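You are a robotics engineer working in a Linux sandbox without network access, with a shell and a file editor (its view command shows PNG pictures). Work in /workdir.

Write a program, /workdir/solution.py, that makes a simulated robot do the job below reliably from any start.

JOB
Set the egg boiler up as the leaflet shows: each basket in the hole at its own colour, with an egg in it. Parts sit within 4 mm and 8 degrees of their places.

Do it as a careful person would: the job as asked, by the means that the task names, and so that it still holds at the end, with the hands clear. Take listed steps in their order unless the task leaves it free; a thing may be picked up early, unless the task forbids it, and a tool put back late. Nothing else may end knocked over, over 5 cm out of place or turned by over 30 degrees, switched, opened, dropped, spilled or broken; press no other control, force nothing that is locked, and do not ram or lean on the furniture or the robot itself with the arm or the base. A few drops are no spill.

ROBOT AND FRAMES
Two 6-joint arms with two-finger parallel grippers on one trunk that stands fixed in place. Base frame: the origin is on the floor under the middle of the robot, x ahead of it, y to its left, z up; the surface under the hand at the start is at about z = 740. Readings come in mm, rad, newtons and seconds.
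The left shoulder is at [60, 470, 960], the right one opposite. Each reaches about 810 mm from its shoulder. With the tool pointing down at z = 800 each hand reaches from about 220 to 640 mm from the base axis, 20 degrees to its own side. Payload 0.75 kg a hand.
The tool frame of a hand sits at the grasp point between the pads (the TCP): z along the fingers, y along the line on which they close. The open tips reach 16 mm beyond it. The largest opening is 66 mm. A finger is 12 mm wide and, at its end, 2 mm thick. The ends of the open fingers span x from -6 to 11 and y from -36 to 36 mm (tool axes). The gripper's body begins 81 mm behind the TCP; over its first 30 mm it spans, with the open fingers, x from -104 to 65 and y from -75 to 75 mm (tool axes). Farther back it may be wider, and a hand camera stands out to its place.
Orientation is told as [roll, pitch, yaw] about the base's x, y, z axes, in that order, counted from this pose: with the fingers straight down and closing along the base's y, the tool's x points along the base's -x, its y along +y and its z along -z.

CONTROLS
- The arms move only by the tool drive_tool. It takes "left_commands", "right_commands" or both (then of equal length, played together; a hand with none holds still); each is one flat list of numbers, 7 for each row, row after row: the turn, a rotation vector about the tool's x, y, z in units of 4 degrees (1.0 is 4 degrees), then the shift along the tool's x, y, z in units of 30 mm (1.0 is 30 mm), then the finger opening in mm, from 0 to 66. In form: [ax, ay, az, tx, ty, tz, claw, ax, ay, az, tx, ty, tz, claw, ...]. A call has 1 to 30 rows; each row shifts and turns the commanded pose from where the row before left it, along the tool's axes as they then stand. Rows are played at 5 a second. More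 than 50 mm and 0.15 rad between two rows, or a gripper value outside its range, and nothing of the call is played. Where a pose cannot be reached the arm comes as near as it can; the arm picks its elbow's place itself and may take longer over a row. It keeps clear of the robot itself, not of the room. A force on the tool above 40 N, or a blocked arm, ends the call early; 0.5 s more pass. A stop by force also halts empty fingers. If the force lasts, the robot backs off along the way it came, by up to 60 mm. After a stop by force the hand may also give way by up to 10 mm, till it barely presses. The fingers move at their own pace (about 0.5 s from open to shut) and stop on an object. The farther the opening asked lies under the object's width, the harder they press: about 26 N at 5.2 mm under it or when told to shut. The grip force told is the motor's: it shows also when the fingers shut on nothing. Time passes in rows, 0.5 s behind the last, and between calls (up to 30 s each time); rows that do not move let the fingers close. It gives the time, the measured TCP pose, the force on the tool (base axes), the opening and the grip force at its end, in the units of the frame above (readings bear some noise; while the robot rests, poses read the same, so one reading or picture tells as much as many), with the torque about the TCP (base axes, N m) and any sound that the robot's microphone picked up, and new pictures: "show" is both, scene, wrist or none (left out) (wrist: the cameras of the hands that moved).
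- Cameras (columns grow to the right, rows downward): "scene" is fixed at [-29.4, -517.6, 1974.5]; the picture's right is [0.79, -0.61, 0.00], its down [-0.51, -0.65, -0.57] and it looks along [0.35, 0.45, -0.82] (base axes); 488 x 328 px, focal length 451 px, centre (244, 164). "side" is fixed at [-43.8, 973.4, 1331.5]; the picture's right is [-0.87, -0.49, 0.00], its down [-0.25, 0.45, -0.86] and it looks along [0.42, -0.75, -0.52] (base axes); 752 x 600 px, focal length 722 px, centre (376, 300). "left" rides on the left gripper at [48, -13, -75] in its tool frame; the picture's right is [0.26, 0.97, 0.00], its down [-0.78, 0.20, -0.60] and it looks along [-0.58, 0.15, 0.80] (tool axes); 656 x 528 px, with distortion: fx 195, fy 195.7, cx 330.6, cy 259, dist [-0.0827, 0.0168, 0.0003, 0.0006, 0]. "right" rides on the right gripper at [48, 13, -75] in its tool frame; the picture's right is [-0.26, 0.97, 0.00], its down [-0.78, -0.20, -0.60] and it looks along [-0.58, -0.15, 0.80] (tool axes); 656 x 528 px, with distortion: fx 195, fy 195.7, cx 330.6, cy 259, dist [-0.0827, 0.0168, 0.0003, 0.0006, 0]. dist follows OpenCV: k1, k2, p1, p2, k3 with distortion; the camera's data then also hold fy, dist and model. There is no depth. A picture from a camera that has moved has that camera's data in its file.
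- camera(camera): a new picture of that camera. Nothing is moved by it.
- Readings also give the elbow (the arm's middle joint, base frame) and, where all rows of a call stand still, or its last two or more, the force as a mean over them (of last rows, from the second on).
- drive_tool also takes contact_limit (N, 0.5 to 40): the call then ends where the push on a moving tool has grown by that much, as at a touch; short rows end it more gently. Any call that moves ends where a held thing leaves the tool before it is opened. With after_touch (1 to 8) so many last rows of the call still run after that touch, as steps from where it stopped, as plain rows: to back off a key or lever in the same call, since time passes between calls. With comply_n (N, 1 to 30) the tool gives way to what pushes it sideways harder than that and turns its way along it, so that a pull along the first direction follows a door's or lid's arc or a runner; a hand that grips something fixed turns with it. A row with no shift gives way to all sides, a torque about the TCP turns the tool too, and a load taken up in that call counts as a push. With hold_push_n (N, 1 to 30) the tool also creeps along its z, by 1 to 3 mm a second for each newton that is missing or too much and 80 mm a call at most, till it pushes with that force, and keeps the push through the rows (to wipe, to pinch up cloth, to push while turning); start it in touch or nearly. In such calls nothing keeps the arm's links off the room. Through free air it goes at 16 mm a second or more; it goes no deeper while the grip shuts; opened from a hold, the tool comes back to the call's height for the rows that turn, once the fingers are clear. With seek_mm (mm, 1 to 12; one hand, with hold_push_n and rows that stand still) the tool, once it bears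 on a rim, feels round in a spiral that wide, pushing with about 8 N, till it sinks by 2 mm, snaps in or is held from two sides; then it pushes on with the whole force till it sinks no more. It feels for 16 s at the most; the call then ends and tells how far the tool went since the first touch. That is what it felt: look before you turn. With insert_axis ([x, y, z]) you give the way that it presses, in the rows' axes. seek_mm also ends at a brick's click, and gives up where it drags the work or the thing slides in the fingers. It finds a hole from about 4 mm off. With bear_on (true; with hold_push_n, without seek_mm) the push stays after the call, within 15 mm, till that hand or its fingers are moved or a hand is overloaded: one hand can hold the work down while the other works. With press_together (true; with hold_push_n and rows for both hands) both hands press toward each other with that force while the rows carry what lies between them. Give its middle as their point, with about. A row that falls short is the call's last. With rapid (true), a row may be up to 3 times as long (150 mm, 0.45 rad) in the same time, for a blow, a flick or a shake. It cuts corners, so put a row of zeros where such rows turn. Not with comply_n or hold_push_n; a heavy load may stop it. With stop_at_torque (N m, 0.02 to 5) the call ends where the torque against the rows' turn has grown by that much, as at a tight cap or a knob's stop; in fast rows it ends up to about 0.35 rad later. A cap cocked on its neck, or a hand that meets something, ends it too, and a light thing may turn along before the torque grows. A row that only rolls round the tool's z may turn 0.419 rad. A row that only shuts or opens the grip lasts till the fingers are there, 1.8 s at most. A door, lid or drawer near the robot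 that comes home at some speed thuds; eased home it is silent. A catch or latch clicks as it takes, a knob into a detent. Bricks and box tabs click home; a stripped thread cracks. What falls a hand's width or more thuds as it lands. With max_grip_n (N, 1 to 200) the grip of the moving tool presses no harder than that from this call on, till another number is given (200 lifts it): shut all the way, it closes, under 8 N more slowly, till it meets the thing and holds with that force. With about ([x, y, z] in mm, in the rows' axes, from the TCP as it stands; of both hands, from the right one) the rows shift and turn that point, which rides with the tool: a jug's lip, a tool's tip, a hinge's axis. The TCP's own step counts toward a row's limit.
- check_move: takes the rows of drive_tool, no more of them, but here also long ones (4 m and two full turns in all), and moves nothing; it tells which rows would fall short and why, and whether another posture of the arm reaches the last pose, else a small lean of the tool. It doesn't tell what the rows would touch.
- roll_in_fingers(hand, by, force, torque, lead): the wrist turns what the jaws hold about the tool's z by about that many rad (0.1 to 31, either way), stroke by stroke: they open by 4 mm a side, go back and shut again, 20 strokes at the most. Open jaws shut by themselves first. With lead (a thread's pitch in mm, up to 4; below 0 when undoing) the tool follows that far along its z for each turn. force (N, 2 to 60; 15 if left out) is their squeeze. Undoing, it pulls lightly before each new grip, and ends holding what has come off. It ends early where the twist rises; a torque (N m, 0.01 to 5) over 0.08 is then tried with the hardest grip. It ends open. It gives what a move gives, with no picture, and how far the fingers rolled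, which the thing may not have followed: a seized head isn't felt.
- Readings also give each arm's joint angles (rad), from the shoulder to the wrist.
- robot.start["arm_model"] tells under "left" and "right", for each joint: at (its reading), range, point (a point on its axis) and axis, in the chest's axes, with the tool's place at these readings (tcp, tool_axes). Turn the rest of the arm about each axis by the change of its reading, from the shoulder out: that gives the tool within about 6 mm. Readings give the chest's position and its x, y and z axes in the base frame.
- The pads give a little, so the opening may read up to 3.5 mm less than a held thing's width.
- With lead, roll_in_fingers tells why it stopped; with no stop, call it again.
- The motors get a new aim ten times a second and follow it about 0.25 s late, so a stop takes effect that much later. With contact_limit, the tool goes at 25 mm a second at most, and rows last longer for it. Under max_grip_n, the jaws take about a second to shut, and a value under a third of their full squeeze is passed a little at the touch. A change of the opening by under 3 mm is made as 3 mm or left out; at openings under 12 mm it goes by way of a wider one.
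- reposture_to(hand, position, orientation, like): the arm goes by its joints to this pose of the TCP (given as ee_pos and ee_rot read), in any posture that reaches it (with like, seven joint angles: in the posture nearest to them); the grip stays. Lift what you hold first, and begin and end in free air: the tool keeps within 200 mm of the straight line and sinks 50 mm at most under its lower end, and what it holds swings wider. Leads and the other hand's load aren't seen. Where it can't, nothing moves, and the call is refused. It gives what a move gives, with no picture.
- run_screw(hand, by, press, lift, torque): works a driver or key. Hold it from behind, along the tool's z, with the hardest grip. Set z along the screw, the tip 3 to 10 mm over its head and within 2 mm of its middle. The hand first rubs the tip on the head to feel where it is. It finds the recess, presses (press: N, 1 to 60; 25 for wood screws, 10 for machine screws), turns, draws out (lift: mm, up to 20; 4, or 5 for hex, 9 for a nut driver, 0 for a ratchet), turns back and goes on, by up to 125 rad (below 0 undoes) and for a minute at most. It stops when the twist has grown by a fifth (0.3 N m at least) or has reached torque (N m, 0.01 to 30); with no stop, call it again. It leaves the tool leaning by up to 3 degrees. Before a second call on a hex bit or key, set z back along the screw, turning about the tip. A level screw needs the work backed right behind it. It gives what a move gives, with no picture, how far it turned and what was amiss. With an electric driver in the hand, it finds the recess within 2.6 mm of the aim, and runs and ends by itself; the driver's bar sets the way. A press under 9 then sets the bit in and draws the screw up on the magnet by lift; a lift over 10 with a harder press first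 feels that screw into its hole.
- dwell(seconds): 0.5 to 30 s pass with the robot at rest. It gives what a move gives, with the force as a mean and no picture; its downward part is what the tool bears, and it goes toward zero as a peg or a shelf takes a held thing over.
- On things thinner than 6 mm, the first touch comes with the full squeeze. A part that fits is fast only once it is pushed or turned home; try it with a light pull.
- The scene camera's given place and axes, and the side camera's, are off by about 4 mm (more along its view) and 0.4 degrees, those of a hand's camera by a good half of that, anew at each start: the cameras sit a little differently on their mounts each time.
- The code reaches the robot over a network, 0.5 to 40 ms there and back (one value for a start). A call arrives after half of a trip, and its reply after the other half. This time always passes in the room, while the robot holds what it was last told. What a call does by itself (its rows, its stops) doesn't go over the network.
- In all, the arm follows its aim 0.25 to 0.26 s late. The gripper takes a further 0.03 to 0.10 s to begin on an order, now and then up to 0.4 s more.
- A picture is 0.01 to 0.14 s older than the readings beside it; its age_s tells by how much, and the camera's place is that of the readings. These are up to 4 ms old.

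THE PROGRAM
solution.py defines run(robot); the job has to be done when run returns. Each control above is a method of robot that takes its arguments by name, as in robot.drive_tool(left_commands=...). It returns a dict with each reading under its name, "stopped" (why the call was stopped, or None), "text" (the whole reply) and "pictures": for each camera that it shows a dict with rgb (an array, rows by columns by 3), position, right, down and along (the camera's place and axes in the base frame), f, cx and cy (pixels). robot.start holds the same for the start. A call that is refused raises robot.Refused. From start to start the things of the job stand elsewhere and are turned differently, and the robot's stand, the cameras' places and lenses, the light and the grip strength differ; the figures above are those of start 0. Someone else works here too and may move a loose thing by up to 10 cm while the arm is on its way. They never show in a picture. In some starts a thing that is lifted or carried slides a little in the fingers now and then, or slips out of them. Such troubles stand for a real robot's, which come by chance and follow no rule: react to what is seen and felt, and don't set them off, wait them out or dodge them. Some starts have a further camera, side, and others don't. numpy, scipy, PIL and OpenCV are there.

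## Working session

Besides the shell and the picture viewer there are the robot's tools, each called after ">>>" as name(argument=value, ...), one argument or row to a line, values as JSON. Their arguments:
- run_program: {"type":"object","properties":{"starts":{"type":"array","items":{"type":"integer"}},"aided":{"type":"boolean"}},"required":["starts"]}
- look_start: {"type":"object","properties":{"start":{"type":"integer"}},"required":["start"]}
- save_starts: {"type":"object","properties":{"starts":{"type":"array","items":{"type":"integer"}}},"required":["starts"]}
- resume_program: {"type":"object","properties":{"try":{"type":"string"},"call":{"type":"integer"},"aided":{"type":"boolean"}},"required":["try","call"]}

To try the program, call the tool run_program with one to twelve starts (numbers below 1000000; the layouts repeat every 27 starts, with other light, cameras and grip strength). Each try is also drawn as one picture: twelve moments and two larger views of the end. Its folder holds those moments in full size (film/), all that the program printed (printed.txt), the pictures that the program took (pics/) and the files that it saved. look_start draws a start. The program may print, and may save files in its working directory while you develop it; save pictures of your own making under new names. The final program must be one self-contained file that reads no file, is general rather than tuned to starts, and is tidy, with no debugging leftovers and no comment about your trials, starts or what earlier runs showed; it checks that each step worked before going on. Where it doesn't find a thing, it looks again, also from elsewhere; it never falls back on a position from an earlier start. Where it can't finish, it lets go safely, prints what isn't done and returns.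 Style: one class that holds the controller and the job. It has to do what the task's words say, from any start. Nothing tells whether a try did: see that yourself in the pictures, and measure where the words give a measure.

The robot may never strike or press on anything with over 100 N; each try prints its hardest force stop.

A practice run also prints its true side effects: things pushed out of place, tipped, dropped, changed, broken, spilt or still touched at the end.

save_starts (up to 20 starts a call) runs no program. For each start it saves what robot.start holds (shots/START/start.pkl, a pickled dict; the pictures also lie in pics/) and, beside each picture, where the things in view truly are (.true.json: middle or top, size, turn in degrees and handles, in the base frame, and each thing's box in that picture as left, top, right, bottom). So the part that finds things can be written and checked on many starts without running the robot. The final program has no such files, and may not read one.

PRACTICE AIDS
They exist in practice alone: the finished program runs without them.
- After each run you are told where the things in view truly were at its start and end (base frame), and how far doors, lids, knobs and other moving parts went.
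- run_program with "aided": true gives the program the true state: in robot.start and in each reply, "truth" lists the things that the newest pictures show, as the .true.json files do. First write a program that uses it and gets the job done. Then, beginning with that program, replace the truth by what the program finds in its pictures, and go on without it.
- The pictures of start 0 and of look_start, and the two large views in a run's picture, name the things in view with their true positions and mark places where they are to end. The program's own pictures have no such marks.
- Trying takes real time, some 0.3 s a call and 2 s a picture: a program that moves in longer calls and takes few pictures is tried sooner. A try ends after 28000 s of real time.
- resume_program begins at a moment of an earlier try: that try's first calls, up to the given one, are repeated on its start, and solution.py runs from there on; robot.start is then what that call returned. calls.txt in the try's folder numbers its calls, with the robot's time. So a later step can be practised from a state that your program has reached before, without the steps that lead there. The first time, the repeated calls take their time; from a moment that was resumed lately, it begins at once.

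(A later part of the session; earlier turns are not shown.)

```bash
cd /workdir && wc -l src/*.py dev/*.py && cat build.sh
```

```text
   150 src/10_geometry.py
   184 src/20_shapes.py
    45 src/25_grasps.py
   185 src/30_image.py
   323 src/50_belief.py
   200 src/55_find.py
   106 src/60_motion.py
   123 src/70_plan.py
   245 src/80_job.py
   102 dev/20_shapes_proto.py
    69 dev/ba.py
    15 dev/ba1.py
    50 dev/ba2.py
    14 dev/bt.py
    20 dev/c1.py
    26 dev/d1.py
    70 dev/debug.py
    19 dev/e1.py
    15 dev/ed.py
    15 dev/err1.py
    33 dev/err2.py
     9 dev/err3.py
    11 dev/err4.py
    29 dev/ev.py
    30 dev/exp0.py
    36 dev/exp1.py
    21 dev/exp2.py
     9 dev/exp3.py
    28 dev/fake.py
    13 dev/fing.py
    23 dev/fing2.py
    29 dev/fit1.py
    27 dev/fit2.py
    22 dev/h.py
    10 dev/hist.py
    38 dev/k1.py
    32 dev/k2.py
    21 dev/k3.py
    51 dev/kin.py
    23 dev/m1.py
    25 dev/r1.py
    34 dev/r2.py
     9 dev/s1.py
    13 dev/s2.py
    11 dev/show.py
    16 dev/slip.py
    24 dev/t1.py
    17 dev/t2.py
    19 dev/t3.py
    10 dev/truth.py
    38 dev/util.py
    19 dev/z1.py
    24 dev/zoom.py
  2730 total
#!/bin/sh
cd /workdir; cat src/*.py dev/debug.py $1 > solution.py; python3 -m py_compile solution.py
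```

```bash
cd /workdir && cat src/10_geometry.py src/20_shapes.py src/25_grasps.py
```

```text
"""Sets up the egg boiler: pan, rack, six baskets at their colours, an egg in each.

Lengths are in mm and angles in rad. A pose is a 4 x 4 matrix; the frame of a part
has its origin in the middle of its foot and z up.
"""
from collections import Counter
from types import SimpleNamespace as Record

import cv2
import numpy as np
from scipy.linalg import block_diag
from scipy.spatial import ConvexHull
from scipy.spatial.transform import Rotation

TABLE = 740.0
UP = np.array([0.0, 0.0, 1.0])
DOWN = np.diag([-1.0, 1.0, -1.0])
DEG = np.pi / 180

HANDS = ("left", "right")
SHOULDER = {"left": np.array([60.0, 470.0, 960.0]), "right": np.array([60.0, -470.0, 960.0])}
JOINT_SIGN = {"left": np.array([-1.0, 1, 1, -1, 1, -1]), "right": np.ones(6)}
UPPER_ARM, FOREARM, HAND = np.array([59.55, 0.0, 300.0]), 300.0, 199.75
JOINT_LOW = np.array([-2.0, -1.2, 0.46, -1.75, 0.22, -2.93])
JOINT_HIGH = np.array([2.0, 1.17, 2.9, 1.75, 2.10, 2.93])


# ------------------------------------------------------------------ poses and kinematics

def unit(v):
    return v / np.maximum(np.linalg.norm(v, axis=-1, keepdims=True), 1e-9)


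def turn(axis, angle):
    """Rotation matrices about the x, y or z axis (0, 1, 2), for one angle or many."""
    angle = np.asarray(angle, float)
    i, j = (axis + 1) % 3, (axis + 2) % 3
    R = np.zeros(angle.shape + (3, 3))
    R[..., axis, axis] = 1
    R[..., i, i] = R[..., j, j] = np.cos(angle)
    R[..., j, i] = np.sin(angle)
    R[..., i, j] = -np.sin(angle)
    return R


def pose(R=np.eye(3), p=(0.0, 0.0, 0.0)):
    p = np.asarray(p, float)
    T = np.zeros(np.broadcast_shapes(R.shape[:-2], p.shape[:-1]) + (4, 4))
    T[..., :3, :3], T[..., :3, 3], T[..., 3, 3] = R, p, 1
    return T


def standing(x, y, yaw=0.0, z=TABLE):
    return pose(turn(2, yaw), np.stack(np.broadcast_arrays(x, y, z), -1))


def inverse(T):
    R = np.swapaxes(T[..., :3, :3], -1, -2)
    return pose(R, -(R @ T[..., :3, 3:])[..., 0])


def apply(T, points):
    return points @ np.swapaxes(T[..., :3, :3], -1, -2) + T[..., None, :3, 3]


def spot(T, point):
    return T[..., :3, :3] @ np.asarray(point, float) + T[..., :3, 3]


def shifted(T, offset):
    return pose(T[..., :3, :3], T[..., :3, 3] + offset)


def nudged(T, step):
    """T shifted by step[:3] and turned about its own origin by step[3:], in its parent's axes."""
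    return pose(Rotation.from_rotvec(step[3:]).as_matrix() @ T[:3, :3], T[:3, 3] + step[:3])


def difference(A, B):
    """The step that nudges B into A."""
    return np.r_[A[:3, 3] - B[:3, 3], Rotation.from_matrix(A[:3, :3] @ B[:3, :3].T).as_rotvec()]


def transport(lever):
    """How a small step of a pose moves another pose that rides on it, lever away."""
    return np.block([[np.eye(3), np.cross(np.eye(3), lever).T], [np.zeros((3, 3)), np.eye(3)]])


def yaw_of(T):
    return np.arctan2(T[1, 0] - T[0, 1], T[0, 0] + T[1, 1])


def tilt_of(T):
    return np.arccos(np.clip(T[..., 2, 2], -1, 1))


def lattice(*axes):
    return np.stack(np.meshgrid(*axes, indexing="ij"), -1).reshape(-1, len(axes)).astype(float)


def arm_chain(hand, q):
    """Tool pose, joint axes and points on these axes, for one posture or many."""
    waist = turn(2, q[..., 0])
    fore = waist @ turn(1, q[..., 1] + q[..., 2])
    rolled = fore @ turn(2, q[..., 3])
    tool = rolled @ turn(1, q[..., 4]) @ turn(2, q[..., 5])
    elbow = SHOULDER[hand] + waist @ turn(1, q[..., 1]) @ UPPER_ARM
    wrist = elbow + FOREARM * fore[..., 2]
    shoulder = np.broadcast_to(SHOULDER[hand], elbow.shape)
    axes = np.stack([waist[..., 2], waist[..., 1], waist[..., 1], fore[..., 2], rolled[..., 1], tool[..., 2]], -2)
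    points = np.stack([shoulder, shoulder, elbow, wrist, wrist, wrist], -2)
    return pose(tool, wrist + HAND * tool[..., 2]), axes, points


def forward(hand, q):
    return arm_chain(hand, q)[0]


def backward(hand, T):
    """Elbow-up joint angles for one tool pose or many; beyond reach the arm is straight."""
    w = T[..., :3, 3] - HAND * T[..., :3, 2] - SHOULDER[hand]
    length, kink = np.linalg.norm(UPPER_ARM), np.arctan2(UPPER_ARM[0], UPPER_ARM[2])
    bend = np.arccos(np.clip(((w * w).sum(-1) - length ** 2 - FOREARM ** 2) / (2 * length * FOREARM), -1, 1))
    waist = np.arctan2(w[..., 1], w[..., 0])
    lift = (np.arctan2(np.hypot(w[..., 0], w[..., 1]), w[..., 2])
            - np.arctan2(FOREARM * np.sin(bend), length + FOREARM * np.cos(bend)))
    M = np.swapaxes(turn(2, waist) @ turn(1, lift + bend), -1, -2) @ T[..., :3, :3]
    return np.stack([waist, lift - kink, bend + kink, np.arctan2(M[..., 1, 2], M[..., 0, 2]),
                     tilt_of(M), np.arctan2(M[..., 2, 1], -M[..., 2, 0])], -1)


def joint_margin(q):
    return np.minimum(q - JOINT_LOW, JOINT_HIGH - q).min(-1)


def paced(hand, postures, stride):
    """Postures along a polyline, one a row, at most stride apart, that start and end gently."""
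    postures = np.array(postures)
    fine = np.concatenate([np.linspace(a, b, 12) for a, b in zip(postures, postures[1:])])
    tools = forward(hand, fine)
    moves = inverse(tools[:-1]) @ tools[1:]
    effort = np.max([np.linalg.norm(moves[:, :3, 3], axis=1), 230 * Rotation.from_matrix(moves[:, :3, :3]).magnitude(),
                     200 * np.abs(np.diff(fine, axis=0)).max(1)], 0)
    done = np.r_[0, np.cumsum(effort + 1e-9)]
    count = int(done[-1] / stride + min(2.0, done[-1] / 4)) + 1
    speeds = np.minimum(np.minimum(np.arange(1, count + 1), np.arange(count, 0, -1)), 3)
    marks = done[-1] * np.cumsum(speeds) / speeds.sum()
    return np.stack([np.interp(marks, done, angles) for angles in fine.T], -1)


# ------------------------------------------------------------------ shapes

def ring(radius, z, x=0.0, y=0.0, n=32):
    a = np.arange(n) * 2 * np.pi / n
    return np.c_[x + radius * np.cos(a), y + radius * np.sin(a), np.full(n, z)]


def oblong(hx, hy, z, x=0.0, y=0.0, radius=0.0):
    """Corners of a level rectangle, counter-clockwise, rounded by radius."""
    corners = []
    for k, (sx, sy) in enumerate(((1, 1), (-1, 1), (-1, -1), (1, -1))):
        for a in (k + np.linspace(0, 1, 4 if radius else 1)) * np.pi / 2:
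            corners.append([x + sx * (hx - radius) + radius * np.cos(a), y + sy * (hy - radius) + radius * np.sin(a), z])
    return np.array(corners)


def block(hx, hy, z0, z1, x=0.0, y=0.0, radius=0.0):
    levels = [(0.0, 1.0), (0.3, 0.3), (1.0, 0.0)] if radius else [(0.0, 0.0)]
    return np.vstack([oblong(hx - inset * radius, hy - inset * radius, z, x, y, (1 - inset) * radius)
                      for rise, inset in levels for z in (z0 + rise * radius, z1 - rise * radius)])


def edge_pieces(starts, ends, outward, face_a, face_b, colour, step=6.0):
    """Cuts edges into short pieces. A piece shows when just one of its two faces does."""
    counts = np.ceil(np.linalg.norm(ends - starts, axis=1) / step).astype(int)
    i = np.repeat(np.arange(len(starts)), counts)
    span = (ends - starts)[i] / counts[i, None]
    middle = starts[i] + span * (np.concatenate([np.arange(n) for n in counts]) + 0.5)[:, None]
    return Record(middle=middle, span=span, outward=unit(outward)[i], face_a=face_a[i], face_b=face_b[i], colour=colour)


def solid(points, colour=None, mouth=None):
    """A convex body. With a colour its outline is looked for; mouth is the half size of an open top."""
    hull = ConvexHull(points)
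    planes, face = np.unique(np.round(hull.equations, 5), axis=0, return_inverse=True)
    face = face.ravel()
    i, k = np.nonzero((hull.neighbors > np.arange(len(face))[:, None]) & (face[hull.neighbors] != face[:, None]))
    a, b = planes[face[i]], planes[face[hull.neighbors[i, k]]]
    edges = edge_pieces(points[hull.simplices[i, (k + 1) % 3]], points[hull.simplices[i, (k + 2) % 3]],
                        (a + b)[:, :3], a, b, colour)
    low, high = points.min(0), points.max(0)
    return Record(planes=planes, edges=edges, mouth=mouth, centre=(low + high) / 2, half=(high - low) / 2,
                  corners=points[hull.vertices], wire=np.vstack([points[hull.vertices], edges.middle]))


def drawn(loop, colour, hole=False):
    """The border of a flat patch, or of a hole in one, counter-clockwise as seen."""
    ends = np.roll(loop, -1, 0)
    normal = unit(np.cross(loop, ends).sum(0))
    face = np.tile(np.r_[normal, -normal @ loop[0]], (len(loop), 1))
    never = np.tile([0.0, 0.0, 0.0, -1.0], (len(loop), 1))
    return edge_pieces(loop, ends, np.cross(ends - loop, normal) * (-1 if hole else 1), face, never, colour)


def turned(profile, x=0.0, y=0.0, n=32):
    return np.vstack([ring(radius, z, x, y, n) for radius, z in profile])


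def walls(inner_low, inner_high, thickness):
    """Four walls around a hollow that is given by its lower and upper rectangle."""
    inner = np.stack([inner_low, inner_high])
    corners = np.concatenate([inner, inner + thickness * np.sign(inner) * [1, 1, 0]])
    return [solid(corners[:, [k, k - 1]].reshape(-1, 3)) for k in range(4)]


def shape(solids, patches=(), bulk=None):
    """solids and patches tell how a thing looks, bulk what room it takes."""
    edges = [s.edges for s in solids if s.edges.colour] + list(patches)
    corners = np.vstack([body.corners for body in bulk or solids])
    for part in edges:
        part.telling = part.colour != "steel" and part.middle[:, 2].min() > 68
    return Record(solids=solids, edges=edges, bulk=bulk or solids, corners=corners, half=-corners[:, :2].min(0))


SEATS = {"red": (-1, 1), "yellow": (0, 1), "green": (1, 1), "blue": (-1, -1), "white": (0, -1), "purple": (1, -1)}
HOLE_X, HOLE_Y = 63.0, 34.0
CUP_X, CUP_Y, CUP_FLOOR = 66.0, 33.0, 3.9
BOILER_FLOOR, PAN_FLOOR, BASKET_FLOOR = 20.0, 4.0, 4.0
EGG_LENGTH, EGG_RADIUS, EGG_WAIST = 56.0, 21.5, 25.5


def boiler_shape():
    marks = [drawn(oblong(20.3, 7.4, 68.2, HOLE_X * i, 86 * j), colour) for colour, (i, j) in SEATS.items()]
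    label = oblong(118, 26.5, 96.1, 0, 34.2)[:, [0, 2, 1]] * [1, -1, 1]
    bulk = walls(oblong(107, 74.5, 0), oblong(107, 74.5, 68), np.array([18, 21.5, 0]))
    return shape([solid(block(124.8, 95.7, 0.5, 68), "black", mouth=(107, 74.5))],
                 marks + [drawn(label, "black", hole=True)], bulk)


def pan_shape():
    rim = oblong(105.3, 72.8, 69.4, radius=5)
    return shape([solid(np.vstack([oblong(101, 68.5, 0, radius=5), rim]), mouth=(105, 72.5))],
                 [drawn(rim, "steel"), drawn(oblong(97, 64.6, 4.4), "steel")],
                 walls(oblong(99.5, 67, 0), oblong(104.5, 72, 70), 1.5))


def rack_shape():
    holes = [drawn(ring(25.8, 15, HOLE_X * i, HOLE_Y * j), "steel", hole=True) for i, j in SEATS.values()]
    plate, stem = solid(block(98, 65.5, 0, 15)), solid(block(12, 2, 15, 70))
    return shape([plate, stem, solid(block(17.8, 5.8, 70, 92, radius=2), "black")],
                 holes + [drawn(oblong(98, 65.5, 15), "steel")], [plate, stem, solid(block(18, 6, 70, 92))])


def basket_shape(colour):
    profile = ((22, 0), (25, 20.9))
    stem = solid(block(5, 1, 18, 76, y=24.5))
    tab = solid(block(10.85, 5.8, 76.4, 102, y=29, radius=2.5), colour)
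    return shape([solid(turned(profile), colour, mouth=(25, 25)), stem, tab],
                 [drawn(ring(25, 20.9), colour)],
                 [solid(turned(profile, n=16)), stem, solid(block(11, 6, 76, 102, y=29))])


def egg_shape():
    def profile(n):
        a = np.linspace(0.08, np.pi - 0.08, n)
        return np.c_[21.4 * np.sin(a) * (1 + 0.12 * np.cos(a)), EGG_LENGTH / 2 * (1 - np.cos(a))]

    return shape([solid(turned(profile(19), n=28), "egg")], bulk=[solid(turned(profile(9), n=12))])


def flat_shape():
    cups = [solid(turned(((29, 3), (25.2, 19)), CUP_X * i, CUP_Y * j, 16), mouth=(25, 25)) for i, j in SEATS.values()]
    rims = [drawn(ring(25.3, 19, CUP_X * i, CUP_Y * j), "white") for i, j in SEATS.values()]
    return shape([solid(block(97.3, 63.3, 0, 3))] + cups, rims + [drawn(oblong(97.3, 63.3, 3), "white")])


def leaflet_shape():
    sheet = np.array([[-210, -96, 3], [210, -96, 3], [210, 50, 263], [-210, 50, 263.0]])
    return shape([solid(np.vstack([sheet, oblong(210, 96, 0)]))], [drawn(sheet, "paper")])


SHAPES = {"boiler": boiler_shape(), "pan": pan_shape(), "rack": rack_shape(), "egg": egg_shape(),
          "flat": flat_shape(), "leaflet": leaflet_shape(), **{colour: basket_shape(colour) for colour in SEATS}}


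def finger(side, sections, colour=None):
    """Part of a shut finger, from cross-sections (z, least x, most x, inner y, outer y)."""
    return solid(np.array([[x, side * y, z] for z, *xy in sections for x in xy[:2] for y in xy[2:]]), colour)


FINGER_TIP = [(16.3, -1.7, 8.0, 0.3, 2.3), (-38, -20.9, 18.7, 5.5, 27.2)]
FINGER_ROOT = [FINGER_TIP[1], (-51, -24, 29, 4, 27.5), (-60, -23, 28, 4, 27.5), (-81, -16, 21, 4, 27.5)]
FINGERS = {side: shape([finger(side, FINGER_TIP, "black"), finger(side, FINGER_ROOT)]) for side in (-1, 1)}
PALM = [solid(block(24, 75, -112, -80)), solid(block(26, 26, -225, -112)),
        solid(np.array([[x, y, z] for x, z in ((-104, -126), (-94, -103), (-55, -120), (-20, -125), (-20, -150), (-65, -150))
                        for y in (-24.0, 24.0)]))]
LENS_BOX = {hand: solid(np.array([[x, y + dy, z] for x, z in ((24, -90), (24, -82), (56, -66), (69, -82), (53, -96))
                                  for dy in (-13.0, 13.0)]))
            for hand, y in (("left", -14), ("right", 14))}
PAD_X, FINGER_END = 3.0, 16.3
PLATFORM = solid(block(300, 700, 700, 835, x=-80))


def gripper(hand, opening):
    """The bodies of a hand, each with its pose in the tool frame."""
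    fingers = [(body, pose(p=(0, side * opening / 2, 0))) for side in FINGERS for body in FINGERS[side].solids]
    return fingers + [(body, np.eye(4)) for body in PALM + [LENS_BOX[hand]]]


def distance_to(body, points):
    """A lower bound of the distance from a convex body; below zero inside it."""
    planes = body.planes.astype(np.float32)
    flat = points.reshape(-1, 3).astype(np.float32)
    return (planes[:, :3] @ flat.T + planes[:, 3:]).max(0).reshape(points.shape[:-1])


def clearance(bodies, tools, obstacles, enough, floor=TABLE):
    """For each tool pose, the least gap (up to enough) between the tool's bodies and the room."""
    least = np.full(len(tools), float(enough))
    for body, place in bodies:
        T = tools @ place
        least = np.minimum(least, apply(T, body.corners)[..., 2].min(1) - floor)
        centres, radius = spot(T, body.centre), np.linalg.norm(body.half)
        for other, where in obstacles:
            back = inverse(where)
            near = np.flatnonzero((distance_to(other, apply(back, centres)) - radius < least) & (least > -4))
            if len(near):
                relative = back @ T[near]
                gap = np.minimum(distance_to(other, apply(relative, body.corners)).min(1),
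                                 distance_to(body, apply(inverse(relative), other.wire)).min(1))
                least[near] = np.minimum(least[near], gap)
    return least


# ------------------------------------------------------------------ how parts rest and how they are held

def spins(count, span=360):
    return standing(0, 0, np.arange(count) * span * DEG / count, 0)


def holds(point, width, cost, azimuths, pitches, leans=(0,), depth=7.3):
    """Tool poses in a part's frame that pinch it at a point, depth behind the fingertips."""
    pad = pose(p=(-PAD_X, 0, depth - FINGER_END))
    return [Record(pose=pose(turn(2, a * DEG) @ turn(0, lean * DEG) @ turn(1, p * DEG) @ DOWN, point) @ pad,
                   width=width, cost=cost + 0.5 * (lean / 12) ** 2)
            for a in azimuths for p in pitches for lean in leans]


def egg_at(tilt, height):
    return pose(turn(1, tilt * DEG), height * UP) @ pose(p=-EGG_LENGTH / 2 * UP)


GRASPS = {
    "pan": [grasp for side in (-1, 1) for grasp in holds((0, side * 72, 63), 3, 0, (0, 180), range(-45, 46, 15))],
    "rack": holds((0, 0, 81), 12, 0, (0, 180), range(-45, 46, 15)) + holds((0, 0, 81), 36, 1, (90, 270), range(-45, 46, 15)),
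    "basket": holds((0, 29, 89), 12, 0, (0, 180), range(-60, 61, 10)) + holds((0, 29, 89), 22, 0.5, (90, 270), range(-60, 61, 10)),
    "egg": holds((0, 0, EGG_WAIST + 0.5), 43, 0, (0,), range(-110, 111, 10), (-5, 0, 5), depth=6),
}
SQUEEZE = {"pan": 200, "rack": 200, "basket": 200, "egg": 10}
WEIGHT = {"pan": 0.25, "rack": 0.12, "basket": 0.02, "egg": 0.06}
CONTENTS = {"boiler": ("pan", "rack", "basket", "egg"), "pan": ("rack", "basket", "egg"), "rack": ("basket", "egg"),
            "basket": ("egg",), "flat": ("egg",)}
FLOORS = {"boiler": BOILER_FLOOR, "pan": PAN_FLOOR, "basket": BASKET_FLOOR, "flat": CUP_FLOOR}
WOBBLE = {"pan": 2.0, "rack": 0.3, "basket": 0.1, "egg": 0.7}
EGG_LYING = egg_at(97, 21.3)

# The poses that each part may have in the boiler's frame once it is set up.
HOMES = {"pan": shifted(spins(2), BOILER_FLOOR * UP), "rack": shifted(spins(2), (BOILER_FLOOR + PAN_FLOOR) * UP),
         **{colour: standing(HOLE_X * i, HOLE_Y * j, [np.pi * (j < 0)], BOILER_FLOOR + PAN_FLOOR) for colour, (i, j) in SEATS.items()}}
HOMES["egg"] = shifted(np.concatenate([HOMES[colour] for colour in SEATS]), BASKET_FLOOR * UP)

# For each kind: the mesh of the search in mm, the height of a point that shows its colour, and its poses at rest.
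SEARCH = {
    "boiler": (14, 30, spins(36)), "leaflet": (24, 100, spins(45)[29:40]), "pan": (14, 30, spins(18, 180)),
    "rack": (12, 15, spins(20, 180)), "flat": (12, 10, spins(20, 180)), "basket": (5, 18, spins(36)),
    "egg": (5, 25, np.concatenate([spins(1), spins(6, 180) @ EGG_LYING])),
}
```

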